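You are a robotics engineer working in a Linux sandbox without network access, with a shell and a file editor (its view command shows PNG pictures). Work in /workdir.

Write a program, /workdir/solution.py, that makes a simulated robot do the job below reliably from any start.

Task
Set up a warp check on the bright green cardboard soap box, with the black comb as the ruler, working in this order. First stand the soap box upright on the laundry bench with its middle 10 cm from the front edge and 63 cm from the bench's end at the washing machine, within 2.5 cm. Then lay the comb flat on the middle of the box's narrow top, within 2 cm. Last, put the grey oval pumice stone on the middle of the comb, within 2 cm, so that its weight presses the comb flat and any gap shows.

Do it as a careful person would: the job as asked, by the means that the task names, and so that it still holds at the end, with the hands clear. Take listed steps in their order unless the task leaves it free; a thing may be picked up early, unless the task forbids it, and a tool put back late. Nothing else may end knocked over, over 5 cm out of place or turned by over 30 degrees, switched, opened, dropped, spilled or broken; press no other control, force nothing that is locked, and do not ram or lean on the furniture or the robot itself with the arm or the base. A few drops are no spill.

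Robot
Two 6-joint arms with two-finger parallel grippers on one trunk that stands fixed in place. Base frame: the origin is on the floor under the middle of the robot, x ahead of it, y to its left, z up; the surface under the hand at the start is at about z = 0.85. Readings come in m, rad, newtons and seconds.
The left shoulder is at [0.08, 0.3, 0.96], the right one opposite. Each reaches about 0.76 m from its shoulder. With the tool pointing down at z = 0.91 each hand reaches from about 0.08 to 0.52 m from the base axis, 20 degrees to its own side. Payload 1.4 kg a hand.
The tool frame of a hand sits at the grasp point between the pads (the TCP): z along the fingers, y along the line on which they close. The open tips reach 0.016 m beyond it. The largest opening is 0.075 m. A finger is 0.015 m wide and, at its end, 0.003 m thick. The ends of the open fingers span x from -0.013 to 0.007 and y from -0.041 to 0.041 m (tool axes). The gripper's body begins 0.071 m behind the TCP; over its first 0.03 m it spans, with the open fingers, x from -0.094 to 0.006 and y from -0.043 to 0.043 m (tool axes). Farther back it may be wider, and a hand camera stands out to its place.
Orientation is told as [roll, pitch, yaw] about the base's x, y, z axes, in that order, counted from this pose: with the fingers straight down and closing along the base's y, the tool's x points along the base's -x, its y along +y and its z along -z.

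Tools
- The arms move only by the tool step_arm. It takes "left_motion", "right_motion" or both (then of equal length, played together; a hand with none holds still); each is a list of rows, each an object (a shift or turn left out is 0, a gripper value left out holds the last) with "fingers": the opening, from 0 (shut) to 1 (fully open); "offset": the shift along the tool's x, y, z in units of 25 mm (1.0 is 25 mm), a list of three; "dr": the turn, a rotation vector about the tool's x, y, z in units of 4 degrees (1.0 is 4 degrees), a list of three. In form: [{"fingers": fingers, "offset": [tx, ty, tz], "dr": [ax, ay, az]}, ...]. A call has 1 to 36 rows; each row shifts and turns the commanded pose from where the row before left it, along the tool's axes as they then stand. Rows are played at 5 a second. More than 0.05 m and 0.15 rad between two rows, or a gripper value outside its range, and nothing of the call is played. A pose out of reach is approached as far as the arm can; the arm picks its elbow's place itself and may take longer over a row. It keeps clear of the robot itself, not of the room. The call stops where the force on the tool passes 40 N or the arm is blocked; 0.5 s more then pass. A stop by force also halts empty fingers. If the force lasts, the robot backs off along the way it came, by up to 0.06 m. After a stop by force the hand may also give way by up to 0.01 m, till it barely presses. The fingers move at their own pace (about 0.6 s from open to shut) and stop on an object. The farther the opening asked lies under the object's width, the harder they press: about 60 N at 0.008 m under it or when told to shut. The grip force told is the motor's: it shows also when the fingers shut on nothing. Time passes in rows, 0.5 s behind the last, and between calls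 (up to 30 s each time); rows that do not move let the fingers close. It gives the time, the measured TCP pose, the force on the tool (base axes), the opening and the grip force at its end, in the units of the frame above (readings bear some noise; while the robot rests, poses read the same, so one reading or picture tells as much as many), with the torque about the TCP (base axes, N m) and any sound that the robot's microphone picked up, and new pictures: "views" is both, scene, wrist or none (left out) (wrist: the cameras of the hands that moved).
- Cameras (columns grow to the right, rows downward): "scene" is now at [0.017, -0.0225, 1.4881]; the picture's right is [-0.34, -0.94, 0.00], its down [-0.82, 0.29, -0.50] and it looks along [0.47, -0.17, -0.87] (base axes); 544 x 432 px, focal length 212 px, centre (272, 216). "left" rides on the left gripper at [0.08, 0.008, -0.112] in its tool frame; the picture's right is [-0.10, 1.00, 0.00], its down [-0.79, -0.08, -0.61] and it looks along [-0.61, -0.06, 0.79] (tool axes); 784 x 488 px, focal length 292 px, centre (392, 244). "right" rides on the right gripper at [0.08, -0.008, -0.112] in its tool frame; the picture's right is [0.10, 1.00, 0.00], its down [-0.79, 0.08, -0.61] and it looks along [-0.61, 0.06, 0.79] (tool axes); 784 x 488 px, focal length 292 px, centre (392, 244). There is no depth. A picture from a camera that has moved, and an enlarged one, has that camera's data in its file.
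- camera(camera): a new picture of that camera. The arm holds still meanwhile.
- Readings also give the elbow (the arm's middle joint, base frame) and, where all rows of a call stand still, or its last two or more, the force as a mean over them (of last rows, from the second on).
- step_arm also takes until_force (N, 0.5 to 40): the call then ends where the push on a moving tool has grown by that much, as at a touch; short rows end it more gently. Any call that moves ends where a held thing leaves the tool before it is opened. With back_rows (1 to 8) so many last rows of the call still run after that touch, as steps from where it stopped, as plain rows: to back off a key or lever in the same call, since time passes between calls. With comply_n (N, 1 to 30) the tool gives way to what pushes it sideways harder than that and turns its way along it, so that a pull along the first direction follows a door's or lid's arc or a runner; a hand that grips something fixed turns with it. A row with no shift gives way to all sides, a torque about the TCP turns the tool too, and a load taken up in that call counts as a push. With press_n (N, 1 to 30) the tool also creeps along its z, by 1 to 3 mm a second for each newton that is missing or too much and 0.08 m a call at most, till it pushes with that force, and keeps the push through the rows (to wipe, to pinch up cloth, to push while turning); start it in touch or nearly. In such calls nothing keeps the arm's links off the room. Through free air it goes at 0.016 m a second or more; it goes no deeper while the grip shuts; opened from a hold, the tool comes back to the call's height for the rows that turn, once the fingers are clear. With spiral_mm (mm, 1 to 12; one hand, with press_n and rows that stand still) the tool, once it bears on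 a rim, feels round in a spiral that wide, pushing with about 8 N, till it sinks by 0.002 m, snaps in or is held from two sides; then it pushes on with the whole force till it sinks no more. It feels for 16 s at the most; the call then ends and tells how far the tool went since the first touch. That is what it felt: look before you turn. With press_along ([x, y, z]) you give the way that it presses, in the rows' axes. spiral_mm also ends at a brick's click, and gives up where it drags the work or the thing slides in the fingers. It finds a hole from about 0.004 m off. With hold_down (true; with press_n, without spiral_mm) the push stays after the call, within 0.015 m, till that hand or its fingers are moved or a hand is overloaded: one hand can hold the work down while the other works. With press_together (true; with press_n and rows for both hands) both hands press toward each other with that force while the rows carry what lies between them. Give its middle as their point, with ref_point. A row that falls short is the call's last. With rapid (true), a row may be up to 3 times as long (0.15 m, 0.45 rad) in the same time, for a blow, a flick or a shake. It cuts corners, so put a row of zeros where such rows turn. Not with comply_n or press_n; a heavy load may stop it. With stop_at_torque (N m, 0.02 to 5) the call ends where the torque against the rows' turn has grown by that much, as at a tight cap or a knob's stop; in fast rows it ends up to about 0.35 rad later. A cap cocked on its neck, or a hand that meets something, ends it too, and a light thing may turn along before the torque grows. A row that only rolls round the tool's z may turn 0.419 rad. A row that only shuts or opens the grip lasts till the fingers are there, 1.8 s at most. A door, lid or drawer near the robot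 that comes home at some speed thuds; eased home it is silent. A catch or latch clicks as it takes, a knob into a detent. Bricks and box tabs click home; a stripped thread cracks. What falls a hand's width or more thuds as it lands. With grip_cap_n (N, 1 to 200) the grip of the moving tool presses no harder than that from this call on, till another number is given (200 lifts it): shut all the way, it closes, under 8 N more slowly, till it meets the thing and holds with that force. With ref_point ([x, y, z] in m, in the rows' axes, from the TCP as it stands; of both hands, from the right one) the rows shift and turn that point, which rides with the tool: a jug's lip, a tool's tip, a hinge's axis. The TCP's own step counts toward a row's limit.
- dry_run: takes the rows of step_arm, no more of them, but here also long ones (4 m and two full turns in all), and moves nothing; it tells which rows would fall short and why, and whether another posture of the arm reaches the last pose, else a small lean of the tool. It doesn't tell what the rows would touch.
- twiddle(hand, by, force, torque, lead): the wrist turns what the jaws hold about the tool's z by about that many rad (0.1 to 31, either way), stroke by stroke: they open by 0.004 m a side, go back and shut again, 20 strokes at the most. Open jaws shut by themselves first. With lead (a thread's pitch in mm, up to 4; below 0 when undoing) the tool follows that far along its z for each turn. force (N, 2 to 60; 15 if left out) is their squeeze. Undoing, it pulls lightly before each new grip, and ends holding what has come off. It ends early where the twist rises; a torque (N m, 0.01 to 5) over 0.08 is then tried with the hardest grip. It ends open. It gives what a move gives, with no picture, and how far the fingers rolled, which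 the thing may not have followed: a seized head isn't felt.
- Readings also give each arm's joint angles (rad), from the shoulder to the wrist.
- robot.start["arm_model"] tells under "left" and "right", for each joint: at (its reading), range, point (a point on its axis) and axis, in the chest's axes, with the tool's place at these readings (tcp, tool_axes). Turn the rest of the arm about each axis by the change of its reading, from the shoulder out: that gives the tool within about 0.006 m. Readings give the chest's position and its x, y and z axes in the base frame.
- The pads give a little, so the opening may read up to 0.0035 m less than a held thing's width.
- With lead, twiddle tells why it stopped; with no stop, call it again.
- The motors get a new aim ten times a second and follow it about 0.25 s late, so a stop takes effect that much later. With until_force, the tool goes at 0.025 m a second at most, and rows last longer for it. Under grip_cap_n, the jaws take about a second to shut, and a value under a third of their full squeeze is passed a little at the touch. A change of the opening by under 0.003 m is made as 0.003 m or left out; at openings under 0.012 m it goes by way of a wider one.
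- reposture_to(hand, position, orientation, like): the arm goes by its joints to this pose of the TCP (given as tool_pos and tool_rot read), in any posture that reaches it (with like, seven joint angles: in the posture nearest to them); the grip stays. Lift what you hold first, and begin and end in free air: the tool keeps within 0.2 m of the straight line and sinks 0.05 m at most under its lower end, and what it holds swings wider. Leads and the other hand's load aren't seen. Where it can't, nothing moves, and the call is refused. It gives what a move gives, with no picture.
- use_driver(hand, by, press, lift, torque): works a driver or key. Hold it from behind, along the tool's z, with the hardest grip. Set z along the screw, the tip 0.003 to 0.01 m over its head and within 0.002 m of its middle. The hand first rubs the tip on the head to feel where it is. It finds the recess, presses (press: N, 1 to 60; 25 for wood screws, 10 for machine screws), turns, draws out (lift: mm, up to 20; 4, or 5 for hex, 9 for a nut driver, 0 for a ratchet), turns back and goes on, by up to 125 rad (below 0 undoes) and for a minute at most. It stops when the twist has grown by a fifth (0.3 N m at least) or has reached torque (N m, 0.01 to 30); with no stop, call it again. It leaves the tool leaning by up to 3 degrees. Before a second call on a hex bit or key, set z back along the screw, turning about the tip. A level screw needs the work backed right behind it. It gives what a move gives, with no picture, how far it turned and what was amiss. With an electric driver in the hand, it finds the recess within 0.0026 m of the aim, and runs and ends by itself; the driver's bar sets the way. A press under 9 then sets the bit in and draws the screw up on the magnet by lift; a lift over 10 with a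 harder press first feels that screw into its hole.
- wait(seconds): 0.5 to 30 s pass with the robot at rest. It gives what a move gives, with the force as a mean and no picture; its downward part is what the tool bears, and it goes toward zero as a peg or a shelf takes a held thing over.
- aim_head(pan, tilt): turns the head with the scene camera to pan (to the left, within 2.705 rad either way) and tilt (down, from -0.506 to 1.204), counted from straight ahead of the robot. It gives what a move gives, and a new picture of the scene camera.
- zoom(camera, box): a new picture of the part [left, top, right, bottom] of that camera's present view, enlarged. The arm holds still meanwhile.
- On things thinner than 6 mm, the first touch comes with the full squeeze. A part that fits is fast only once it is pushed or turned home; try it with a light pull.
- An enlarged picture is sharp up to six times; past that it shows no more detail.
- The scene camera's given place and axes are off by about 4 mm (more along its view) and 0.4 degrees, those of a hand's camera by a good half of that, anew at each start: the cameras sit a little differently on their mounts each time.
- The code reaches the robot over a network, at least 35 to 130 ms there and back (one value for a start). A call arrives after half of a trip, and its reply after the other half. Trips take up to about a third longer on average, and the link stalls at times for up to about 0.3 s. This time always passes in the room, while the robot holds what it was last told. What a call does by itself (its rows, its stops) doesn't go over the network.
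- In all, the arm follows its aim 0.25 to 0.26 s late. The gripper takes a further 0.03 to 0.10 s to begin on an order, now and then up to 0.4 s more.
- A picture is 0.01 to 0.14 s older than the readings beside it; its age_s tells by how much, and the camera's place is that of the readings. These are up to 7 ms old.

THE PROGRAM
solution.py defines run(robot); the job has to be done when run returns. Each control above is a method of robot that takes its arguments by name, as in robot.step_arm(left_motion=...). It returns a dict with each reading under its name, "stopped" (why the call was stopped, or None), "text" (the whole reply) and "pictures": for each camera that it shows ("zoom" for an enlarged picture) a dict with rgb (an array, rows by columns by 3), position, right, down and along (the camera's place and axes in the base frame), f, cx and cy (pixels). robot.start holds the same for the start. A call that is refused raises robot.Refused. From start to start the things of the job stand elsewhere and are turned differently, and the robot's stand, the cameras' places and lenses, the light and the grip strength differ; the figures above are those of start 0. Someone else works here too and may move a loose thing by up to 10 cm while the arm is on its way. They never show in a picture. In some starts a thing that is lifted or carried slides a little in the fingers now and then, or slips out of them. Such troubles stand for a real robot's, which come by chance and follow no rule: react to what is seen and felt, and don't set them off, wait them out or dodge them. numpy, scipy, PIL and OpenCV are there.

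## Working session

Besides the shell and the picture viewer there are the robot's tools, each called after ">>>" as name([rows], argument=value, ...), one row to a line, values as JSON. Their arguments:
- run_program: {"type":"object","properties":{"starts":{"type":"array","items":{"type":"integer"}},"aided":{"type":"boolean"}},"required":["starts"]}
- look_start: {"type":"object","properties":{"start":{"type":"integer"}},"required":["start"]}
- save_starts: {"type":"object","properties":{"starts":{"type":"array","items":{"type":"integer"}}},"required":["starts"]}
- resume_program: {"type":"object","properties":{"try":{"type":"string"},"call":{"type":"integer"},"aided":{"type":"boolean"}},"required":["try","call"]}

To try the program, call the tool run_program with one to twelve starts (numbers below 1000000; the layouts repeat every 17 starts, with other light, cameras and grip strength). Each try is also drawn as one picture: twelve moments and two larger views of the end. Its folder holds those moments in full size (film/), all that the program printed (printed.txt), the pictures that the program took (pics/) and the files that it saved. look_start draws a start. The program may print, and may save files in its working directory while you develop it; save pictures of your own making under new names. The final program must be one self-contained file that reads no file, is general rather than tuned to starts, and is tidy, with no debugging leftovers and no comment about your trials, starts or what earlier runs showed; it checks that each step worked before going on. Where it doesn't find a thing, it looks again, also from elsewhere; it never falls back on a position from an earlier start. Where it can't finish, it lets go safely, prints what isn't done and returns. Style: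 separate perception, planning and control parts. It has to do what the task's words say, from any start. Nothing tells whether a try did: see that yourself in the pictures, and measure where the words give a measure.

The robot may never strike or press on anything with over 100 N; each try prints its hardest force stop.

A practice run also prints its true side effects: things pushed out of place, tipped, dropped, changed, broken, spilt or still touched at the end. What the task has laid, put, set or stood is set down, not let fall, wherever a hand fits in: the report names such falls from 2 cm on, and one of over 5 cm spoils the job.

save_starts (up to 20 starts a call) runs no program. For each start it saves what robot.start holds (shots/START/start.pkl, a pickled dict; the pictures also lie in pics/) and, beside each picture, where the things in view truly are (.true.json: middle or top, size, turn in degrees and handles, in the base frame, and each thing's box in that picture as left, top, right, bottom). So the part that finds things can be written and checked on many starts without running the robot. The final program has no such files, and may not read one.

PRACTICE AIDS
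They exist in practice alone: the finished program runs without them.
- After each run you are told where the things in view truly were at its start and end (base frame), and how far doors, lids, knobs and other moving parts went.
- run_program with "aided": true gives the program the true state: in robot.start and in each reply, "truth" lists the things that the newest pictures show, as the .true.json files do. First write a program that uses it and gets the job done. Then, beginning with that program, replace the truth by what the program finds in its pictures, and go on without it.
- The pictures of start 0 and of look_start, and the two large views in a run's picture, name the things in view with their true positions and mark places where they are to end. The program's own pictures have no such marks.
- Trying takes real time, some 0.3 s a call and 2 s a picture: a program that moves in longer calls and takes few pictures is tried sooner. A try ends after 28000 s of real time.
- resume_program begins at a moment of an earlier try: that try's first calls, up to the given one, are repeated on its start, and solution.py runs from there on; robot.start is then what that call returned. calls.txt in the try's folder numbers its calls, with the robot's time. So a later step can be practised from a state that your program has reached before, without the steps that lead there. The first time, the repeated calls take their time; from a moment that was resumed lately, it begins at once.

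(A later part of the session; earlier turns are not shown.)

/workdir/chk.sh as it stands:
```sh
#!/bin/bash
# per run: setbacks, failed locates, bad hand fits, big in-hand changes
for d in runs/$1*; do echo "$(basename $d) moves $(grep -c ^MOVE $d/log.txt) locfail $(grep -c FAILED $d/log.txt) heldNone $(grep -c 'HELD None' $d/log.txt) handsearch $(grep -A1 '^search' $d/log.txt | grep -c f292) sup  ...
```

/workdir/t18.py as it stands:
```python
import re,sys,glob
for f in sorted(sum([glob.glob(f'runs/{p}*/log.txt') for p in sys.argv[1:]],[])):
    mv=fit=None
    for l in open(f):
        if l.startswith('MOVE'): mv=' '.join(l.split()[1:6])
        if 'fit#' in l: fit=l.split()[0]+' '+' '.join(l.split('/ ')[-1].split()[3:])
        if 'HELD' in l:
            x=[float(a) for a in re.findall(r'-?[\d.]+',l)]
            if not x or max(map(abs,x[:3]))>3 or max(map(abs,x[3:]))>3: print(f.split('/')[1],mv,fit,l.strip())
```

View /workdir/runs/011_start37/film.png

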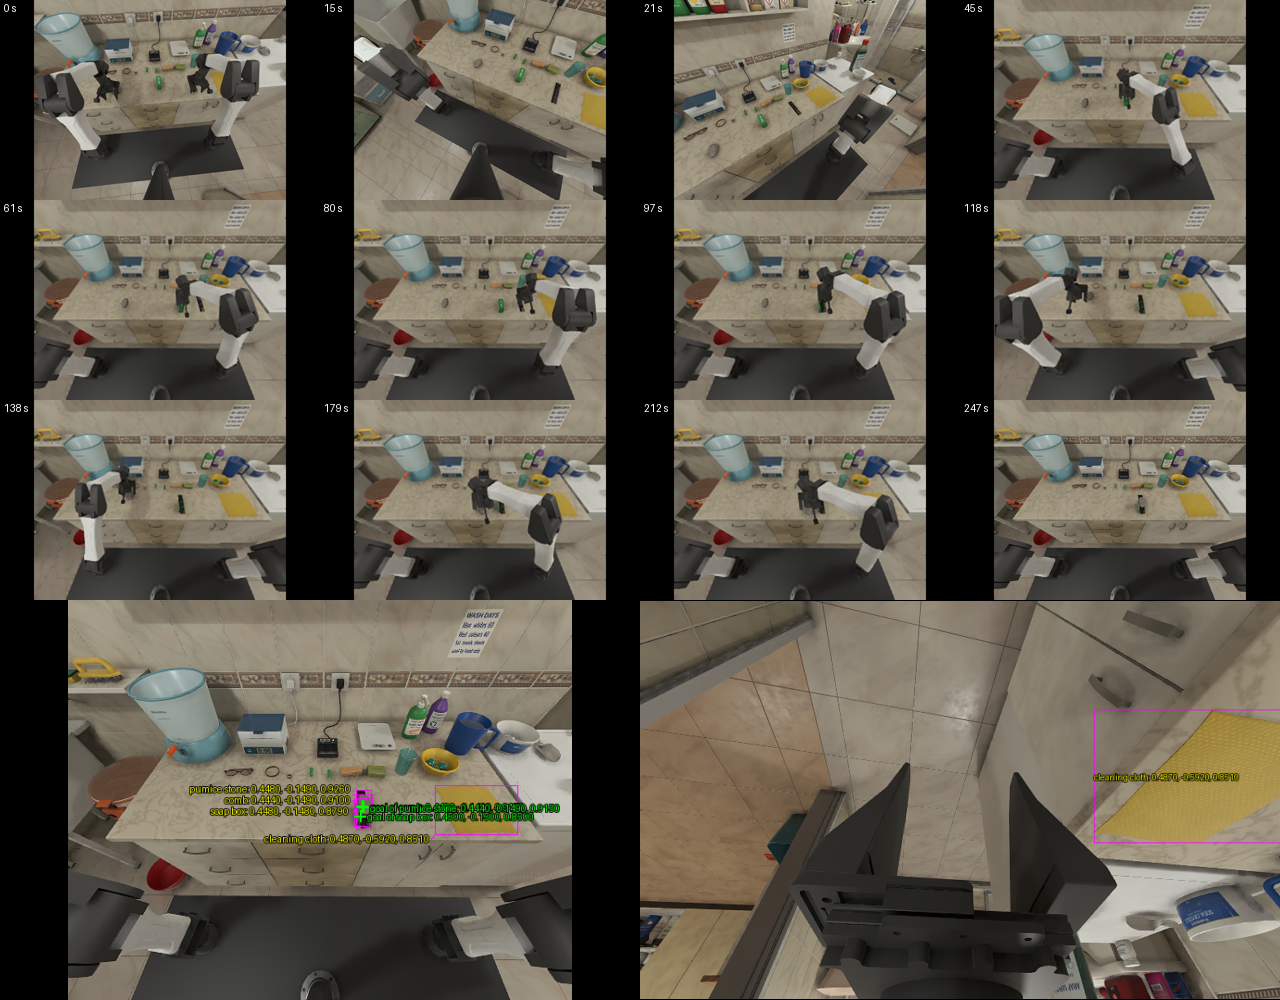

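>>> run_program(starts=[40,41,42,43,44,45,46,47,48,49,50,51])

```text
start 40: the program ran to its end; ended at 204 s after 103 calls; force stops 0; side effects: none; picture: runs/012_start40/film.png
truly, at the start (base frame, m): soap box middle [0.507, -0.049, 0.879], turned 0.0 degrees; laundry bench top [0.72, -0.005, 0.85], turned -90.0 degrees; comb middle [0.5, -0.407, 0.852], turned 0.0 degrees; pumice stone middle [0.42, 0.214, 0.864], turned 0.0 degrees; olive soap bar middle [0.67, -0.24, 0.865], turned -96.0 degrees; reading glasses middle [0.675, 0.37, 0.858], turned -86.0 degrees; bangle middle [0.68, 0.22, 0.854], turned -90.0 degrees; dosing cup middle [0.69, -0.36, 0.899], turned -90.0 degrees; finger ring middle [0.65, 0.14, 0.854], turned -90.0 degrees; cleaning cloth middle [0.487, -0.592, 0.851], its own corners [[0.371, -0.483, 0.851], [0.377, -0.701, 0.851], [0.597, -0.696, 0.851], [0.591, -0.478, 0.851]], 100% lying open; stain brush middle [0.665, -0.13, 0.867], turned -82.0 degrees; top peg drawer middle [0.571, 0.52, 0.656], slid to 0.0 (shut 0.0, open 0.43); rechargeable battery middle [0.66, -0.036, 0.857], turned -90.0 degrees; rechargeable battery middle [0.675, 0.044, 0.857], turned -90.0 degrees; capsule bowl middle [0.71, -0.52, 0.876], turned -90.0 degrees; top mending drawer middle [0.571, 0.04, 0.656], slid to 0.0 (shut 0.0, open 0.43)
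truly, at the end (base frame, m): soap box middle [0.447, -0.147, 0.879], turned 1.0 degrees; laundry bench top [0.72, -0.005, 0.85], turned -90.0 degrees; comb middle [0.446, -0.147, 0.91], turned 0.0 degrees; pumice stone middle [0.449, -0.148, 0.926], turned 0.0 degrees; cleaning cloth middle [0.487, -0.592, 0.851], its own corners [[0.371, -0.483, 0.851], [0.377, -0.701, 0.851], [0.597, -0.696, 0.851], [0.591, -0.478, 0.851]], 100% lying open
truly, parts that move: top peg drawer slides from 0 (shut) to 430 (open) mm: 0 at the start, 0 to 0 on the way, 0 at the end; top mending drawer slides from 0 (shut) to 430 (open) mm: 0 at the start, 0 to 0 on the way, 0 at the end; ultrasonic start button slides from 0 (shut) to 3 (open) mm: -0 at the start, -0 to -0 on the way, -0 at the end; hand washer crank turns from 0 (shut) to 360 (open) degrees: 0 at the start, 0 to 0 on the way, 0 at the end; right charger spring contact slides from 0 (shut) to 4 (open) mm: -0 at the start, -0 to -0 on the way, -0 at the end; left charger spring contact slides from 0 (shut) to 4 (open) mm: -0 at the start, -0 to -0 on the way, -0 at the end; dosing scale tare button slides from 0 (shut) to 2 (open) mm: -0 at the start, -0 to -0 on the way, -0 at the end; left detergent cupboard door turns from 0 (shut) to 105 (open) degrees: 0 at the start, 0 to 0 on the way, 0 at the end
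The warp check is set up.

start 41: the program ran to its end; ended at 165 s after 88 calls; force stops 0; side effects: none; picture: runs/012_start41/film.png
truly, at the start (base frame, m): soap box middle [0.407, 0.035, 0.879], turned 0.0 degrees; laundry bench top [0.67, 0.045, 0.85], turned -90.0 degrees; comb middle [0.467, -0.254, 0.852], turned 0.0 degrees; pumice stone middle [0.498, 0.352, 0.864], turned 0.0 degrees; finger ring middle [0.6, 0.19, 0.854], turned -90.0 degrees; bangle middle [0.63, 0.27, 0.854], turned -90.0 degrees; dosing cup middle [0.64, -0.31, 0.899], turned -90.0 degrees; cleaning cloth middle [0.437, -0.542, 0.851], its own corners [[0.321, -0.433, 0.851], [0.327, -0.651, 0.851], [0.547, -0.646, 0.851], [0.541, -0.428, 0.851]], 100% lying open; olive soap bar middle [0.62, -0.19, 0.865], turned -96.0 degrees; reading glasses middle [0.625, 0.42, 0.858], turned -86.0 degrees; rechargeable battery middle [0.625, 0.094, 0.857], turned -90.0 degrees; stain brush middle [0.615, -0.08, 0.867], turned -82.0 degrees; capsule bowl middle [0.66, -0.47, 0.876], turned -90.0 degrees; top mending drawer middle [0.521, 0.09, 0.656], slid to 0.0 (shut 0.0, open 0.43); rechargeable battery middle [0.61, 0.014, 0.857], turned -90.0 degrees; top peg drawer middle [0.521, 0.57, 0.656], slid to 0.0 (shut 0.0, open 0.43)
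truly, at the end (base frame, m): soap box middle [0.399, -0.097, 0.879], turned 0.0 degrees; laundry bench top [0.67, 0.045, 0.85], turned -90.0 degrees; comb middle [0.397, -0.097, 0.91], turned 0.0 degrees; pumice stone middle [0.398, -0.097, 0.926], turned -18.0 degrees; cleaning cloth middle [0.437, -0.542, 0.851], its own corners [[0.321, -0.433, 0.851], [0.327, -0.651, 0.851], [0.547, -0.646, 0.851], [0.541, -0.428, 0.851]], 100% lying open
truly, parts that move: top mending drawer slides from 0 (shut) to 430 (open) mm: 0 at the start, 0 to 0 on the way, 0 at the end; top peg drawer slides from 0 (shut) to 430 (open) mm: 0 at the start, 0 to 0 on the way, 0 at the end; ultrasonic start button slides from 0 (shut) to 3 (open) mm: -0 at the start, -0 to -0 on the way, -0 at the end; left arm of the reading glasses turns from 0 (shut) to 92 (open) degrees: -0 at the start, -0 to -0 on the way, -0 at the end; ultrasonic bath lid turns from 0 (shut) to 105 (open) degrees: -0 at the start, -0 to -0 on the way, -0 at the end; hand washer crank turns from 0 (shut) to 360 (open) degrees: 0 at the start, 0 to 0 on the way, 0 at the end; right charger spring contact slides from 0 (shut) to 4 (open) mm: -0 at the start, -0 to -0 on the way, -0 at the end; right arm of the reading glasses turns from 0 (shut) to 92 (open) degrees: -0 at the start, -0 to -0 on the way, -0 at the end
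Looking again: the comb is no longer where it was.
The warp check is set up.

start 42: the program ran to its end; ended at 218 s after 113 calls; force stops 0; side effects: none; picture: runs/012_start42/film.png
truly, at the start (base frame, m): soap box middle [0.523, 0.015, 0.879], turned 0.0 degrees; laundry bench top [0.77, -0.005, 0.85], turned -90.0 degrees; pumice stone middle [0.503, 0.215, 0.864], turned 0.0 degrees; cleaning cloth middle [0.537, -0.592, 0.851], its own corners [[0.421, -0.483, 0.851], [0.427, -0.701, 0.851], [0.647, -0.696, 0.851], [0.641, -0.478, 0.851]], 100% lying open; olive soap bar middle [0.72, -0.24, 0.865], turned -96.0 degrees; reading glasses middle [0.725, 0.37, 0.858], turned -86.0 degrees; bangle middle [0.73, 0.22, 0.854], turned -90.0 degrees; finger ring middle [0.7, 0.14, 0.854], turned -90.0 degrees; dosing cup middle [0.74, -0.36, 0.899], turned -90.0 degrees; stain brush middle [0.715, -0.13, 0.867], turned -82.0 degrees; top peg drawer middle [0.621, 0.52, 0.656], slid to 0.0 (shut 0.0, open 0.43); rechargeable battery middle [0.71, -0.036, 0.857], turned -90.0 degrees; top mending drawer middle [0.621, 0.04, 0.656], slid to 0.0 (shut 0.0, open 0.43); rechargeable battery middle [0.725, 0.044, 0.857], turned -90.0 degrees; capsule bowl middle [0.76, -0.52, 0.876], turned -90.0 degrees; left detergent cupboard door middle [0.44, -0.343, 0.456], turned to 0.0 degrees (shut 0.0, open 105.0)
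truly, at the end (base frame, m): soap box middle [0.5, -0.146, 0.879], turned 0.0 degrees; laundry bench top [0.77, -0.005, 0.85], turned -90.0 degrees; comb middle [0.498, -0.145, 0.91], turned 0.0 degrees; pumice stone middle [0.5, -0.147, 0.926], turned 0.0 degrees
truly, parts that move: top peg drawer slides from 0 (shut) to 430 (open) mm: 0 at the start, 0 to 0 on the way, 0 at the end; top mending drawer slides from 0 (shut) to 430 (open) mm: 0 at the start, 0 to 0 on the way, 0 at the end; left detergent cupboard door turns from 0 (shut) to 105 (open) degrees: 0 at the start, 0 to 0 on the way, 0 at the end; right arm of the reading glasses turns from 0 (shut) to 92 (open) degrees: -0 at the start, -0 to -0 on the way, -0 at the end; left arm of the reading glasses turns from 0 (shut) to 92 (open) degrees: -0 at the start, -0 to -0 on the way, -0 at the end; ultrasonic start button slides from 0 (shut) to 3 (open) mm: -0 at the start, -0 to -0 on the way, -0 at the end; left charger spring contact slides from 0 (shut) to 4 (open) mm: -0 at the start, -0 to -0 on the way, -0 at the end; dosing scale tare button slides from 0 (shut) to 2 (open) mm: -0 at the start, -0 to -0 on the way, -0 at the end
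Looking again: the soap box is no longer where it was.
The warp check is set up.

start 43: the program ran to its end; ended at 264 s after 138 calls; force stops 0; side effects: none; picture: runs/012_start43/film.png
truly, at the start (base frame, m): soap box middle [0.467, 0.015, 0.879], turned 0.0 degrees; laundry bench top [0.72, -0.005, 0.85], turned -90.0 degrees; comb middle [0.433, -0.222, 0.852], turned 0.0 degrees; pumice stone middle [0.569, 0.173, 0.864], turned 0.0 degrees; olive soap bar middle [0.67, -0.24, 0.865], turned -96.0 degrees; reading glasses middle [0.675, 0.37, 0.858], turned -86.0 degrees; bangle middle [0.68, 0.22, 0.854], turned -90.0 degrees; finger ring middle [0.65, 0.14, 0.854], turned -90.0 degrees; dosing cup middle [0.69, -0.36, 0.899], turned -90.0 degrees; cleaning cloth middle [0.487, -0.592, 0.851], its own corners [[0.371, -0.483, 0.851], [0.377, -0.701, 0.851], [0.597, -0.696, 0.851], [0.591, -0.478, 0.851]], 100% lying open; stain brush middle [0.665, -0.13, 0.867], turned -82.0 degrees; top peg drawer middle [0.571, 0.52, 0.656], slid to 0.0 (shut 0.0, open 0.43); rechargeable battery middle [0.675, 0.044, 0.857], turned -90.0 degrees; rechargeable battery middle [0.66, -0.036, 0.857], turned -90.0 degrees; capsule bowl middle [0.71, -0.52, 0.876], turned -90.0 degrees; top mending drawer middle [0.571, 0.04, 0.656], slid to 0.0 (shut 0.0, open 0.43)
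truly, at the end (base frame, m): soap box middle [0.448, -0.146, 0.879], turned 1.0 degrees; laundry bench top [0.72, -0.005, 0.85], turned -90.0 degrees; comb middle [0.443, -0.145, 0.91], turned 1.0 degrees; pumice stone middle [0.439, -0.149, 0.926], turned -1.0 degrees; cleaning cloth middle [0.487, -0.592, 0.851], its own corners [[0.371, -0.483, 0.851], [0.377, -0.701, 0.851], [0.597, -0.696, 0.851], [0.591, -0.478, 0.851]], 100% lying open
truly, parts that move: top peg drawer slides from 0 (shut) to 430 (open) mm: 0 at the start, 0 to 0 on the way, 0 at the end; top mending drawer slides from 0 (shut) to 430 (open) mm: 0 at the start, 0 to 0 on the way, 0 at the end; right arm of the reading glasses turns from 0 (shut) to 92 (open) degrees: -0 at the start, -0 to -0 on the way, -0 at the end; left arm of the reading glasses turns from 0 (shut) to 92 (open) degrees: -0 at the start, -0 to -0 on the way, -0 at the end; ultrasonic start button slides from 0 (shut) to 3 (open) mm: -0 at the start, -0 to -0 on the way, -0 at the end; hand washer crank turns from 0 (shut) to 360 (open) degrees: 0 at the start, 0 to 0 on the way, 0 at the end; dosing scale tare button slides from 0 (shut) to 2 (open) mm: -0 at the start, -0 to -0 on the way, -0 at the end; left detergent cupboard door turns from 0 (shut) to 105 (open) degrees: 0 at the start, 0 to 0 on the way, 0 at the end
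Looking again: the left arm stopped: stopped in row 7 (left hand): the held thing left the tool; the commanded pose is now the measured one.
Looking again: the right arm stopped: stopped in row 7 (right hand): the held thing left the tool; the commanded pose is now the measured one.
Looking again: the right arm stopped: stopped in row 7 (right hand): the held thing left the tool; the commanded pose is now the measured one.
The warp check is set up.

start 44: the program ran to its end; ended at 157 s after 82 calls; force stops 0; side effects: none; picture: runs/012_start44/film.png
truly, at the start (base frame, m): soap box middle [0.456, 0.04, 0.879], turned 0.0 degrees; laundry bench top [0.67, 0.045, 0.85], turned -90.0 degrees; comb middle [0.391, -0.288, 0.852], turned 0.0 degrees; pumice stone middle [0.38, 0.131, 0.864], turned 0.0 degrees; finger ring middle [0.6, 0.19, 0.854], turned -90.0 degrees; bangle middle [0.63, 0.27, 0.854], turned -90.0 degrees; dosing cup middle [0.64, -0.31, 0.899], turned -90.0 degrees; cleaning cloth middle [0.437, -0.542, 0.851], its own corners [[0.321, -0.433, 0.851], [0.327, -0.651, 0.851], [0.547, -0.646, 0.851], [0.541, -0.428, 0.851]], 100% lying open; olive soap bar middle [0.62, -0.19, 0.865], turned -96.0 degrees; reading glasses middle [0.625, 0.42, 0.858], turned -86.0 degrees; rechargeable battery middle [0.625, 0.094, 0.857], turned -90.0 degrees; capsule bowl middle [0.66, -0.47, 0.876], turned -90.0 degrees; stain brush middle [0.615, -0.08, 0.867], turned -82.0 degrees; detergent capsule middle [0.686, -0.455, 0.864], turned -50.0 degrees; detergent capsule middle [0.66, -0.5, 0.864], turned -90.0 degrees; top mending drawer middle [0.521, 0.09, 0.656], slid to 0.0 (shut 0.0, open 0.43)
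truly, at the end (base frame, m): soap box middle [0.4, -0.097, 0.879], turned 0.0 degrees; laundry bench top [0.67, 0.045, 0.85], turned -90.0 degrees; comb middle [0.399, -0.097, 0.91], turned 0.0 degrees; pumice stone middle [0.4, -0.099, 0.926], turned 0.0 degrees; cleaning cloth middle [0.437, -0.542, 0.851], its own corners [[0.321, -0.433, 0.851], [0.327, -0.651, 0.851], [0.547, -0.646, 0.851], [0.541, -0.428, 0.851]], 100% lying open
truly, parts that move: top mending drawer slides from 0 (shut) to 430 (open) mm: 0 at the start, 0 to 0 on the way, 0 at the end; top peg drawer slides from 0 (shut) to 430 (open) mm: 0 at the start, 0 to 0 on the way, 0 at the end; left arm of the reading glasses turns from 0 (shut) to 92 (open) degrees: -0 at the start, -0 to -0 on the way, -0 at the end; ultrasonic bath lid turns from 0 (shut) to 105 (open) degrees: -0 at the start, -0 to -0 on the way, -0 at the end; hand washer crank turns from 0 (shut) to 360 (open) degrees: 0 at the start, 0 to 0 on the way, 0 at the end; right charger spring contact slides from 0 (shut) to 4 (open) mm: -0 at the start, -0 to -0 on the way, -0 at the end; right arm of the reading glasses turns from 0 (shut) to 92 (open) degrees: -0 at the start, -0 to -0 on the way, -0 at the end; dosing scale tare button slides from 0 (shut) to 2 (open) mm: -0 at the start, -0 to -0 on the way, -0 at the end
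The warp check is set up.

start 45: the program ran to its end; ended at 218 s after 114 calls; force stops 0; side effects: none; picture: runs/012_start45/film.png
truly, at the start (base frame, m): soap box middle [0.544, -0.039, 0.879], turned 0.0 degrees; laundry bench top [0.72, -0.005, 0.85], turned -90.0 degrees; comb middle [0.452, -0.35, 0.852], turned 0.0 degrees; pumice stone middle [0.585, 0.287, 0.864], turned 0.0 degrees; olive soap bar middle [0.67, -0.24, 0.865], turned -96.0 degrees; reading glasses middle [0.675, 0.37, 0.858], turned -86.0 degrees; bangle middle [0.68, 0.22, 0.854], turned -90.0 degrees; dosing cup middle [0.69, -0.36, 0.899], turned -90.0 degrees; cleaning cloth middle [0.487, -0.592, 0.851], its own corners [[0.371, -0.483, 0.851], [0.377, -0.701, 0.851], [0.597, -0.696, 0.851], [0.591, -0.478, 0.851]], 100% lying open; stain brush middle [0.665, -0.13, 0.867], turned -82.0 degrees; top peg drawer middle [0.571, 0.52, 0.656], slid to 0.0 (shut 0.0, open 0.43); rechargeable battery middle [0.66, -0.036, 0.857], turned -90.0 degrees; rechargeable battery middle [0.675, 0.044, 0.857], turned -90.0 degrees; capsule bowl middle [0.71, -0.52, 0.876], turned -90.0 degrees; top mending drawer middle [0.571, 0.04, 0.656], slid to 0.0 (shut 0.0, open 0.43); hand washer crank middle [0.685, 0.6, 0.967], turned to 0.0 degrees (shut 0.0, open 360.0)
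truly, at the end (base frame, m): soap box middle [0.447, -0.147, 0.879], turned 0.0 degrees; laundry bench top [0.72, -0.005, 0.85], turned -90.0 degrees; comb middle [0.444, -0.147, 0.91], turned 0.0 degrees; pumice stone middle [0.447, -0.148, 0.926], turned 0.0 degrees; cleaning cloth middle [0.487, -0.592, 0.851], its own corners [[0.371, -0.483, 0.851], [0.377, -0.701, 0.851], [0.597, -0.696, 0.851], [0.591, -0.478, 0.851]], 100% lying open
truly, parts that move: top peg drawer slides from 0 (shut) to 430 (open) mm: 0 at the start, 0 to 0 on the way, 0 at the end; top mending drawer slides from 0 (shut) to 430 (open) mm: 0 at the start, 0 to 0 on the way, 0 at the end; hand washer crank turns from 0 (shut) to 360 (open) degrees: 0 at the start, 0 to 0 on the way, 0 at the end; right arm of the reading glasses turns from 0 (shut) to 92 (open) degrees: -0 at the start, -0 to -0 on the way, -0 at the end; left arm of the reading glasses turns from 0 (shut) to 92 (open) degrees: -0 at the start, -0 to -0 on the way, -0 at the end; ultrasonic start button slides from 0 (shut) to 3 (open) mm: -0 at the start, -0 to -0 on the way, -0 at the end; right charger spring contact slides from 0 (shut) to 4 (open) mm: -0 at the start, -0 to -0 on the way, -0 at the end; left charger spring contact slides from 0 (shut) to 4 (open) mm: -0 at the start, -0 to -0 on the way, -0 at the end
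Looking again: the soap box is no longer where it was.
The warp check is set up.

start 46: the program ran to its end; ended at 202 s after 105 calls; force stops 0; side effects: none; picture: runs/012_start46/film.png
truly, at the start (base frame, m): soap box middle [0.583, -0.04, 0.879], turned 0.0 degrees; laundry bench top [0.77, -0.055, 0.85], turned -90.0 degrees; comb middle [0.527, -0.342, 0.852], turned 0.0 degrees; pumice stone middle [0.444, 0.142, 0.864], turned 0.0 degrees; olive soap bar middle [0.72, -0.29, 0.865], turned -96.0 degrees; reading glasses middle [0.725, 0.32, 0.858], turned -86.0 degrees; right arm of the reading glasses middle [0.731, 0.321, 0.865], turned to -0.0 degrees (shut 0.0, open 92.0); left arm of the reading glasses middle [0.731, 0.32, 0.859], turned to -0.0 degrees (shut 0.0, open 92.0); stain brush middle [0.715, -0.18, 0.867], turned -82.0 degrees; bangle middle [0.73, 0.17, 0.854], turned -90.0 degrees; top peg drawer middle [0.621, 0.47, 0.656], slid to 0.0 (shut 0.0, open 0.43); dosing cup middle [0.74, -0.41, 0.899], turned -90.0 degrees; finger ring middle [0.7, 0.09, 0.854], turned -90.0 degrees; cleaning cloth middle [0.537, -0.642, 0.851], its own corners [[0.421, -0.533, 0.851], [0.427, -0.751, 0.851], [0.647, -0.746, 0.851], [0.641, -0.528, 0.851]], 100% lying open; rechargeable battery middle [0.71, -0.086, 0.857], turned -90.0 degrees; hand washer crank middle [0.735, 0.55, 0.967], turned to 0.0 degrees (shut 0.0, open 360.0)
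truly, at the end (base frame, m): soap box middle [0.498, -0.197, 0.879], turned 0.0 degrees; laundry bench top [0.77, -0.055, 0.85], turned -90.0 degrees; comb middle [0.495, -0.197, 0.91], turned 0.0 degrees; pumice stone middle [0.495, -0.197, 0.926], turned 1.0 degrees
truly, parts that move: right arm of the reading glasses turns from 0 (shut) to 92 (open) degrees: -0 at the start, -0 to -0 on the way, -0 at the end; left arm of the reading glasses turns from 0 (shut) to 92 (open) degrees: -0 at the start, -0 to -0 on the way, -0 at the end; top peg drawer slides from 0 (shut) to 430 (open) mm: 0 at the start, 0 to 0 on the way, 0 at the end; hand washer crank turns from 0 (shut) to 360 (open) degrees: 0 at the start, 0 to 0 on the way, 0 at the end; ultrasonic start button slides from 0 (shut) to 3 (open) mm: -0 at the start, -0 to -0 on the way, -0 at the end; top mending drawer slides from 0 (shut) to 430 (open) mm: 0 at the start, 0 to 0 on the way, 0 at the end; dosing scale tare button slides from 0 (shut) to 2 (open) mm: -0 at the start, -0 to -0 on the way, -0 at the end; left detergent cupboard door turns from 0 (shut) to 105 (open) degrees: 0 at the start, 0 to 0 on the way, 0 at the end
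The warp check is set up.

start 47: the program ran to its end; ended at 224 s after 110 calls; force stops 0; side effects: none; picture: runs/012_start47/film.png
truly, at the start (base frame, m): soap box middle [0.564, -0.007, 0.879], turned 0.0 degrees; laundry bench top [0.77, -0.005, 0.85], turned -90.0 degrees; comb middle [0.58, -0.353, 0.852], turned 0.0 degrees; pumice stone middle [0.569, 0.281, 0.864], turned 0.0 degrees; cleaning cloth middle [0.537, -0.592, 0.851], its own corners [[0.421, -0.483, 0.851], [0.427, -0.701, 0.851], [0.647, -0.696, 0.851], [0.641, -0.478, 0.851]], 100% lying open; olive soap bar middle [0.72, -0.24, 0.865], turned -96.0 degrees; reading glasses middle [0.725, 0.37, 0.858], turned -86.0 degrees; finger ring middle [0.7, 0.14, 0.854], turned -90.0 degrees; bangle middle [0.73, 0.22, 0.854], turned -90.0 degrees; dosing cup middle [0.74, -0.36, 0.899], turned -90.0 degrees; stain brush middle [0.715, -0.13, 0.867], turned -82.0 degrees; top peg drawer middle [0.621, 0.52, 0.656], slid to 0.0 (shut 0.0, open 0.43); rechargeable battery middle [0.71, -0.036, 0.857], turned -90.0 degrees; top mending drawer middle [0.621, 0.04, 0.656], slid to 0.0 (shut 0.0, open 0.43); rechargeable battery middle [0.725, 0.044, 0.857], turned -90.0 degrees; capsule bowl middle [0.76, -0.52, 0.876], turned -90.0 degrees
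truly, at the end (base frame, m): soap box middle [0.5, -0.147, 0.879], turned 0.0 degrees; laundry bench top [0.77, -0.005, 0.85], turned -90.0 degrees; comb middle [0.498, -0.146, 0.91], turned -1.0 degrees; pumice stone middle [0.502, -0.147, 0.926], turned 0.0 degrees
truly, parts that move: top peg drawer slides from 0 (shut) to 430 (open) mm: 0 at the start, 0 to 0 on the way, 0 at the end; top mending drawer slides from 0 (shut) to 430 (open) mm: 0 at the start, 0 to 0 on the way, 0 at the end; right arm of the reading glasses turns from 0 (shut) to 92 (open) degrees: -0 at the start, -0 to -0 on the way, -0 at the end; left arm of the reading glasses turns from 0 (shut) to 92 (open) degrees: -0 at the start, -0 to -0 on the way, -0 at the end; ultrasonic start button slides from 0 (shut) to 3 (open) mm: -0 at the start, -0 to -0 on the way, -0 at the end; dosing scale tare button slides from 0 (shut) to 2 (open) mm: -0 at the start, -0 to -0 on the way, -0 at the end; right charger spring contact slides from 0 (shut) to 4 (open) mm: -0 at the start, -0 to -0 on the way, -0 at the end; left charger spring contact slides from 0 (shut) to 4 (open) mm: -0 at the start, -0 to -0 on the way, -0 at the end
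Looking again: the soap box is no longer where it was.
The warp check is set up.

start 48: the program ran to its end; ended at 225 s after 117 calls; force stops 0; side effects: none; picture: runs/012_start48/film.png
truly, at the start (base frame, m): soap box middle [0.493, -0.076, 0.879], turned 0.0 degrees; laundry bench top [0.72, -0.055, 0.85], turned -90.0 degrees; comb middle [0.502, -0.423, 0.852], turned 0.0 degrees; pumice stone middle [0.446, 0.304, 0.864], turned 0.0 degrees; olive soap bar middle [0.67, -0.29, 0.865], turned -96.0 degrees; reading glasses middle [0.675, 0.32, 0.858], turned -86.0 degrees; stain brush middle [0.665, -0.18, 0.867], turned -82.0 degrees; bangle middle [0.68, 0.17, 0.854], turned -90.0 degrees; dosing cup middle [0.69, -0.41, 0.899], turned -90.0 degrees; finger ring middle [0.65, 0.09, 0.854], turned -90.0 degrees; top peg drawer middle [0.571, 0.47, 0.656], slid to 0.0 (shut 0.0, open 0.43); rechargeable battery middle [0.66, -0.086, 0.857], turned -90.0 degrees; cleaning cloth middle [0.487, -0.642, 0.851], its own corners [[0.371, -0.533, 0.851], [0.377, -0.751, 0.851], [0.597, -0.746, 0.851], [0.591, -0.528, 0.851]], 100% lying open; ultrasonic start button middle [0.786, 0.286, 0.883], slid to -0.0 (shut 0.0, open 0.003); hand washer crank middle [0.685, 0.55, 0.967], turned to 0.0 degrees (shut 0.0, open 360.0); rechargeable battery middle [0.675, -0.006, 0.857], turned -90.0 degrees
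truly, at the end (base frame, m): soap box middle [0.448, -0.196, 0.879], turned 0.0 degrees; laundry bench top [0.72, -0.055, 0.85], turned -90.0 degrees; comb middle [0.443, -0.197, 0.91], turned 0.0 degrees; pumice stone middle [0.446, -0.197, 0.926], turned 0.0 degrees
truly, parts that move: top peg drawer slides from 0 (shut) to 430 (open) mm: 0 at the start, 0 to 0 on the way, 0 at the end; ultrasonic start button slides from 0 (shut) to 3 (open) mm: -0 at the start, -0 to -0 on the way, -0 at the end; hand washer crank turns from 0 (shut) to 360 (open) degrees: 0 at the start, 0 to 0 on the way, 0 at the end; right arm of the reading glasses turns from 0 (shut) to 92 (open) degrees: -0 at the start, -0 to -0 on the way, -0 at the end; left arm of the reading glasses turns from 0 (shut) to 92 (open) degrees: -0 at the start, -0 to -0 on the way, -0 at the end; top mending drawer slides from 0 (shut) to 430 (open) mm: 0 at the start, 0 to 0 on the way, 0 at the end; right charger spring contact slides from 0 (shut) to 4 (open) mm: -0 at the start, -0 to -0 on the way, -0 at the end; dosing scale tare button slides from 0 (shut) to 2 (open) mm: -0 at the start, -0 to -0 on the way, -0 at the end
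Looking again: the right arm stopped: stopped in row 15 (right hand): the held thing left the tool; the commanded pose is now the measured one.
The warp check is set up.

start 49: the program ran to its end; ended at 231 s after 109 calls; force stops 0; side effects: none; picture: runs/012_start49/film.png
truly, at the start (base frame, m): soap box middle [0.491, 0.058, 0.879], turned 0.0 degrees; laundry bench top [0.72, 0.045, 0.85], turned -90.0 degrees; comb middle [0.501, -0.178, 0.852], turned 0.0 degrees; pumice stone middle [0.438, 0.38, 0.864], turned 0.0 degrees; cleaning cloth middle [0.487, -0.542, 0.851], its own corners [[0.371, -0.433, 0.851], [0.377, -0.651, 0.851], [0.597, -0.646, 0.851], [0.591, -0.428, 0.851]], 100% lying open; bangle middle [0.68, 0.27, 0.854], turned -90.0 degrees; dosing cup middle [0.69, -0.31, 0.899], turned -90.0 degrees; olive soap bar middle [0.67, -0.19, 0.865], turned -96.0 degrees; rechargeable battery middle [0.675, 0.094, 0.857], turned -90.0 degrees; stain brush middle [0.665, -0.08, 0.867], turned -82.0 degrees; capsule bowl middle [0.71, -0.47, 0.876], turned -90.0 degrees; top mending drawer middle [0.571, 0.09, 0.656], slid to 0.0 (shut 0.0, open 0.43); rechargeable battery middle [0.66, 0.014, 0.857], turned -90.0 degrees; top peg drawer middle [0.571, 0.57, 0.656], slid to 0.0 (shut 0.0, open 0.43); left detergent cupboard door middle [0.39, -0.293, 0.456], turned to 0.0 degrees (shut 0.0, open 105.0); dosing scale tare button middle [0.844, -0.285, 0.869], slid to -0.0 (shut 0.0, open 0.002)
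truly, at the end (base frame, m): soap box middle [0.449, -0.098, 0.879], turned 0.0 degrees; laundry bench top [0.72, 0.045, 0.85], turned -90.0 degrees; comb middle [0.445, -0.096, 0.91], turned 0.0 degrees; pumice stone middle [0.447, -0.098, 0.926], turned 0.0 degrees; cleaning cloth middle [0.487, -0.542, 0.851], its own corners [[0.371, -0.433, 0.851], [0.377, -0.651, 0.851], [0.597, -0.646, 0.851], [0.591, -0.428, 0.851]], 100% lying open
truly, parts that move: top mending drawer slides from 0 (shut) to 430 (open) mm: 0 at the start, 0 to 0 on the way, 0 at the end; top peg drawer slides from 0 (shut) to 430 (open) mm: 0 at the start, 0 to 0 on the way, 0 at the end; left detergent cupboard door turns from 0 (shut) to 105 (open) degrees: 0 at the start, 0 to 0 on the way, 0 at the end; dosing scale tare button slides from 0 (shut) to 2 (open) mm: -0 at the start, -0 to -0 on the way, -0 at the end; right arm of the reading glasses turns from 0 (shut) to 92 (open) degrees: -0 at the start, -0 to -0 on the way, -0 at the end; left arm of the reading glasses turns from 0 (shut) to 92 (open) degrees: -0 at the start, -0 to -0 on the way, -0 at the end; left charger spring contact slides from 0 (shut) to 4 (open) mm: -0 at the start, -0 to -0 on the way, -0 at the end; hand washer crank turns from 0 (shut) to 360 (open) degrees: 0 at the start, 0 to 0 on the way, 0 at the end
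The warp check is set up.

start 50: the program ran to its end; ended at 202 s after 104 calls; force stops 0; side effects: none; picture: runs/012_start50/film.png
truly, at the start (base frame, m): soap box middle [0.479, -0.036, 0.879], turned 0.0 degrees; laundry bench top [0.72, -0.005, 0.85], turned -90.0 degrees; comb middle [0.448, -0.34, 0.852], turned 0.0 degrees; pumice stone middle [0.577, 0.22, 0.864], turned 0.0 degrees; olive soap bar middle [0.67, -0.24, 0.865], turned -96.0 degrees; reading glasses middle [0.675, 0.37, 0.858], turned -86.0 degrees; bangle middle [0.68, 0.22, 0.854], turned -90.0 degrees; dosing cup middle [0.69, -0.36, 0.899], turned -90.0 degrees; finger ring middle [0.65, 0.14, 0.854], turned -90.0 degrees; cleaning cloth middle [0.487, -0.592, 0.851], its own corners [[0.371, -0.483, 0.851], [0.377, -0.701, 0.851], [0.597, -0.696, 0.851], [0.591, -0.478, 0.851]], 100% lying open; stain brush middle [0.665, -0.13, 0.867], turned -82.0 degrees; top peg drawer middle [0.571, 0.52, 0.656], slid to 0.0 (shut 0.0, open 0.43); rechargeable battery middle [0.66, -0.036, 0.857], turned -90.0 degrees; rechargeable battery middle [0.675, 0.044, 0.857], turned -90.0 degrees; capsule bowl middle [0.71, -0.52, 0.876], turned -90.0 degrees; top mending drawer middle [0.571, 0.04, 0.656], slid to 0.0 (shut 0.0, open 0.43)
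truly, at the end (base frame, m): soap box middle [0.448, -0.148, 0.879], turned 1.0 degrees; laundry bench top [0.72, -0.005, 0.85], turned -90.0 degrees; comb middle [0.445, -0.149, 0.91], turned 0.0 degrees; pumice stone middle [0.449, -0.149, 0.926], turned 0.0 degrees; cleaning cloth middle [0.487, -0.592, 0.851], its own corners [[0.371, -0.483, 0.851], [0.377, -0.701, 0.851], [0.597, -0.696, 0.851], [0.591, -0.478, 0.851]], 100% lying open
truly, parts that move: top peg drawer slides from 0 (shut) to 430 (open) mm: 0 at the start, 0 to 0 on the way, 0 at the end; top mending drawer slides from 0 (shut) to 430 (open) mm: 0 at the start, 0 to 0 on the way, 0 at the end; right arm of the reading glasses turns from 0 (shut) to 92 (open) degrees: -0 at the start, -0 to -0 on the way, -0 at the end; left arm of the reading glasses turns from 0 (shut) to 92 (open) degrees: -0 at the start, -0 to -0 on the way, -0 at the end; ultrasonic start button slides from 0 (shut) to 3 (open) mm: -0 at the start, -0 to -0 on the way, -0 at the end; hand washer crank turns from 0 (shut) to 360 (open) degrees: 0 at the start, 0 to 0 on the way, 0 at the end; right charger spring contact slides from 0 (shut) to 4 (open) mm: -0 at the start, -0 to -0 on the way, -0 at the end; left charger spring contact slides from 0 (shut) to 4 (open) mm: -0 at the start, -0 to -0 on the way, -0 at the end
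The warp check is set up.

start 51: the program ran to its end; ended at 199 s after 103 calls; force stops 0; side effects: none; picture: runs/012_start51/film.png
truly, at the start (base frame, m): soap box middle [0.544, 0.018, 0.879], turned 0.0 degrees; laundry bench top [0.72, -0.005, 0.85], turned -90.0 degrees; comb middle [0.541, -0.223, 0.852], turned 0.0 degrees; pumice stone middle [0.428, 0.121, 0.864], turned 0.0 degrees; olive soap bar middle [0.67, -0.24, 0.865], turned -96.0 degrees; reading glasses middle [0.675, 0.37, 0.858], turned -86.0 degrees; bangle middle [0.68, 0.22, 0.854], turned -90.0 degrees; dosing cup middle [0.69, -0.36, 0.899], turned -90.0 degrees; cleaning cloth middle [0.487, -0.592, 0.851], its own corners [[0.371, -0.483, 0.851], [0.377, -0.701, 0.851], [0.597, -0.696, 0.851], [0.591, -0.478, 0.851]], 100% lying open; stain brush middle [0.665, -0.13, 0.867], turned -82.0 degrees; top peg drawer middle [0.571, 0.52, 0.656], slid to 0.0 (shut 0.0, open 0.43); rechargeable battery middle [0.66, -0.036, 0.857], turned -90.0 degrees; rechargeable battery middle [0.675, 0.044, 0.857], turned -90.0 degrees; capsule bowl middle [0.71, -0.52, 0.876], turned -90.0 degrees; top mending drawer middle [0.571, 0.04, 0.656], slid to 0.0 (shut 0.0, open 0.43); hand washer crank middle [0.685, 0.6, 0.967], turned to 0.0 degrees (shut 0.0, open 360.0)
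truly, at the end (base frame, m): soap box middle [0.448, -0.146, 0.879], turned 1.0 degrees; laundry bench top [0.72, -0.005, 0.85], turned -90.0 degrees; comb middle [0.446, -0.145, 0.91], turned 0.0 degrees; pumice stone middle [0.45, -0.146, 0.926], turned 0.0 degrees; cleaning cloth middle [0.487, -0.592, 0.851], its own corners [[0.371, -0.483, 0.851], [0.377, -0.701, 0.851], [0.597, -0.696, 0.851], [0.591, -0.478, 0.851]], 100% lying open
truly, parts that move: top peg drawer slides from 0 (shut) to 430 (open) mm: 0 at the start, 0 to 0 on the way, 0 at the end; top mending drawer slides from 0 (shut) to 430 (open) mm: 0 at the start, 0 to 0 on the way, 0 at the end; hand washer crank turns from 0 (shut) to 360 (open) degrees: 0 at the start, 0 to 0 on the way, 0 at the end; ultrasonic start button slides from 0 (shut) to 3 (open) mm: -0 at the start, -0 to -0 on the way, -0 at the end; right charger spring contact slides from 0 (shut) to 4 (open) mm: -0 at the start, -0 to -0 on the way, -0 at the end; right arm of the reading glasses turns from 0 (shut) to 92 (open) degrees: -0 at the start, -0 to -0 on the way, -0 at the end; left arm of the reading glasses turns from 0 (shut) to 92 (open) degrees: -0 at the start, -0 to -0 on the way, -0 at the end; dosing scale tare button slides from 0 (shut) to 2 (open) mm: -0 at the start, -0 to -0 on the way, -0 at the end
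The warp check is set up.
```

```bash
cd /workdir; ./chk.sh 012 | cut -c1-200; grep -E "MOVE|WORLD|GRASP|HELD|PRINT|RELEASE|held thing|n7 .*w0.05" runs/012_start43/log.txt | sed -n '/pumice stone tilt/,$p' | cut -c1-175; echo; grep -B9 -A14 "PRINT.*held" runs/012_start48/log.txt | grep -E "MOVE|WORLD|GRASP|HELD|PRINT|RELEASE|held thing|n7 .*w0.0" | cut -c1-175; grep -n "MOVE" runs/012_start48/log.txt
```

```text
012_start40 moves 4 locfail 0 heldNone 0 handsearch 0 sup 0.92 1.0  rel -0.3 1.6 0.5 2.6 
012_start41 moves 4 locfail 0 heldNone 0 handsearch 0 sup 0.98 0.79  rel 0.7 -0.4 0.5 
012_start42 moves 5 locfail 0 heldNone 0 handsearch 0 sup 0.95 1.0  rel 3.2 -0.5 -0.0 1.4 
012_start43 moves 6 locfail 0 heldNone 0 handsearch 0 sup 0.91 1.0  rel 1.9 1.1 -0.3 
012_start44 moves 3 locfail 0 heldNone 0 handsearch 0 sup 0.93 1.0  rel 0.2 1.1 0.4 
012_start45 moves 5 locfail 0 heldNone 0 handsearch 0 sup 0.9 1.0  rel 0.2 0.2 -0.0 1.6 
012_start46 moves 4 locfail 0 heldNone 0 handsearch 0 sup 0.94 1.0  rel 0.3 0.4 0.9 0.2 
012_start47 moves 5 locfail 0 heldNone 0 handsearch 0 sup 0.96 1.0  rel 3.1 1.9 -0.1 2.4 
012_start48 moves 5 locfail 0 heldNone 0 handsearch 0 sup 0.91 1.0  rel 0.1 -0.8 -0.1 1.7 
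012_start49 moves 4 locfail 0 heldNone 0 handsearch 2 sup 0.97 1.0  rel -0.0 0.6 0.6 2.1 
012_start50 moves 4 locfail 0 heldNone 0 handsearch 0 sup 0.92 1.0  rel -0.1 0.0 0.1 2.0 
012_start51 moves 4 locfail 0 heldNone 0 handsearch 0 sup 0.99 1.0  rel 0.6 1.2 0.2 1.3 
012_start46 right soap box tilt 42 fit#12 92/92 0.98 L1.00 HELD 12.4 -0.0 12.9 / 0.0 -0.7 -0.0
012_start48 right comb tilt 29 to fit#40 77/91 0.98 L0.81 HELD 1.5 -0.0 3.2 / -0.0 2.0 0.0
012_start51 left pumice stone tilt 22 fit#40 83/87 0.85 L0.95 HELD 2.4 -0.0 4.5 / -0.0 -0.1 0.0
MOVE left pumice stone tilt 29 to [0.42, -0.008, 0.864] y-0.0 merit -0.2
  play l t130.1 n7 at [0.5662, 0.1711, 0.8671] lag 0.8 -1.4 1.2 / 0.1 -0.4 -0.1 F[0.0, -1.0, 1.0] w0.0508 g16.2 
 GRASP off 1.4 0.6 -2.4 / -0.0 -0.5 0.1 fit -0.3 0.0 0.2 / -0.1 -0.0 -0.1
 HELD -0.3 -0.0 0.6 / -0.1 0.1 -0.1
  play l t133.7 n13 at [0.52, 0.1155, 0.8901] lag 54.9 67.5 -0.0 / 0.4 -0.0 0.2 F[-5.8, 2.9, 0.4] w0.0245 g1.1 stopped in row 7 (left hand): the held thing left the tool; the 
PRINT Looking again: the left arm stopped: stopped in row 7 (left hand): the held thing left the tool; the commanded pose is now the measured one.
WORLD pumi [0.555, 0.1164, 0.864] y0.3 miss inf; comb [0.4449, -0.1468, 0.91] y0.2 miss 1.3; soap [0.4462, -0.1468, 0.879] y-0.2 miss 1.5; 9
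MOVE left pumice stone tilt 29 to [0.42, -0.008, 0.864] y-0.0 merit -0.4
  play l t167.1 n7 at [0.5533, 0.1166, 0.8674] lag 1.5 -2.3 4.2 / -0.4 -0.7 0.0 F[1.7, -0.8, 2.4] w0.0511 g16.2 
 GRASP off 0.8 0.3 -2.0 / -0.1 0.0 -0.1 fit -0.0 -0.1 0.0 / -0.2 -0.0 -0.3
 HELD -0.2 -0.0 0.4 / 0.0 0.1 -0.3
 HELD -0.1 0.0 0.3 / 0.0 0.1 -0.0
  play l t173.1 n7 at [0.4195, -0.0088, 0.8832] lag 1.1 -0.9 -7.6 / 0.1 0.8 -0.3 F[3.9, -2.6, -0.7] w0.0511 g16.6 
 HELD -0.2 0.0 -0.1 / -0.0 -0.0 0.0
 HELD 0.0 0.0 0.1 / -0.0 -0.2 0.0
 HELD 0.0 0.0 0.4 / -0.0 -0.1 0.0
 HELD -0.2 0.0 -0.2 / -0.0 -0.0 0.0
 HELD -0.5 0.0 0.1 / -0.0 -0.1 0.0
 RELEASE off -1.0 -0.7 -0.3 / -0.2 -0.1 -0.1
WORLD pumi [0.4177, -0.0084, 0.864] y-0.4 miss inf; comb [0.4449, -0.1468, 0.91] y0.2 miss 1.2; soap [0.4461, -0.1468, 0.879] y-0.1 miss 1.5; 9
MOVE right pumice stone tilt 22 to [0.4449, -0.1468, 0.926] y0.2 merit 0.0
  play r t209.1 n7 at [0.4183, -0.0071, 0.8699] lag -1.7 -0.4 1.3 / 0.2 0.1 0.2 F[-3.0, -2.7, -0.2] w0.0508 g16.9 
 GRASP off 2.6 1.0 0.2 / 0.2 -0.2 0.2 fit -0.0 0.5 0.0 / -0.1 0.0 -0.2
 HELD -0.1 -0.0 0.4 / -0.0 0.2 0.1
  play r t212.6 n10 at [0.4245, -0.0492, 0.925] lag -6.7 21.7 -27.9 / -0.5 1.0 -0.0 F[-1.1, -1.0, -0.7] w0.0238 g0.1 stopped in row 7 (right hand): the held thing left the too
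PRINT Looking again: the right arm stopped: stopped in row 7 (right hand): the held thing left the tool; the commanded pose is now the measured one.
WORLD pumi [0.4231, -0.037, 0.864] y-8.2 miss inf; comb [0.4449, -0.1468, 0.91] y0.2 miss 1.2; soap [0.446, -0.1468, 0.879] y-0.2 miss 1.5; 9
MOVE right pumice stone tilt 22 to [0.4449, -0.1468, 0.926] y0.2 merit -0.2
  play r t244.7 n7 at [0.4215, -0.0371, 0.8675] lag 1.7 0.7 0.4 / -0.1 -0.3 -0.1 F[3.1, 3.5, 1.2] w0.0508 g16.6 
 GRASP off -0.0 -0.5 -2.4 / -0.0 0.2 0.0 fit -0.1 0.1 0.1 / -0.1 -0.0 -0.3
 HELD -0.1 0.0 0.3 / 0.0 0.2 -0.1
 HELD 0.2 -0.0 -0.2 / 0.0 0.1 -0.0
  play r t250.6 n7 at [0.4458, -0.1452, 0.9543] lag 2.1 1.7 -0.9 / -0.3 0.1 -0.0 F[0.0, 0.1, -0.3] w0.0371 g2.4 stopped in row 7 (right hand): the held thing left the tool; th
PRINT Looking again: the right arm stopped: stopped in row 7 (right hand): the held thing left the tool; the commanded pose is now the measured one.
WORLD pumi [0.437, -0.1509, 0.926] y-1.5 miss 7.2; comb [0.4433, -0.1474, 0.91] y1.1 miss 8.9; soap [0.4516, -0.1505, 0.879] y-2.4 miss 5.3; 9
PRINT The warp check is set up.

  play r t89.4 n7 at [0.497, -0.4218, 0.8668] lag 4.5 -2.9 3.8 / -0.8 -1.2 -0.2 F[-1.3, 0.2, 0.7] w0.0331 g16.1 
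 GRASP off 2.9 0.1 -0.1 / -0.1 -0.4 0.0 fit 0.0 -0.1 -0.0 / 0.1 0.0 0.2
 HELD 0.1 0.1 1.5 / 0.2 0.1 -0.0
  play r t94.2 n15 at [0.458, -0.2676, 0.9431] lag -1.8 -1.7 -7.0 / -0.2 1.0 -0.0 F[-0.8, -0.7, -0.2] w0.009 g0.1 stopped in row 15 (right hand): the held thing left the tool;
PRINT Looking again: the right arm stopped: stopped in row 15 (right hand): the held thing left the tool; the commanded pose is now the measured one.
WORLD pumi [0.4473, 0.3047, 0.864] y-0.5 miss inf; comb [0.4633, -0.2646, 0.852] y7.5 miss inf; soap [0.449, -0.1953, 0.879] y-0.2 miss 1.1; 9
MOVE right comb tilt 29 to [0.449, -0.1953, 0.91] y-0.2 merit -1.8
  play r t112.3 n7 at [0.4212, -0.2696, 0.8803] lag 1.0 0.0 3.9 / 0.3 -0.3 -0.1 F[3.6, -0.4, 1.6] w0.0499 g0.0 
19:MOVE right soap box tilt 22 to [0.4498, -0.1946, 0.879] y-0.2 merit 0.0
69:MOVE right comb tilt 22 to [0.449, -0.1953, 0.91] y-0.2 merit 0.0
103:MOVE right comb tilt 29 to [0.449, -0.1953, 0.91] y-0.2 merit -1.8
150:MOVE left pumice stone tilt 22 to [0.4235, -0.0145, 0.864] y-0.2 merit 0.0
194:MOVE right pumice stone tilt 22 to [0.4458, -0.1952, 0.926] y-0.4 merit 0.0
```

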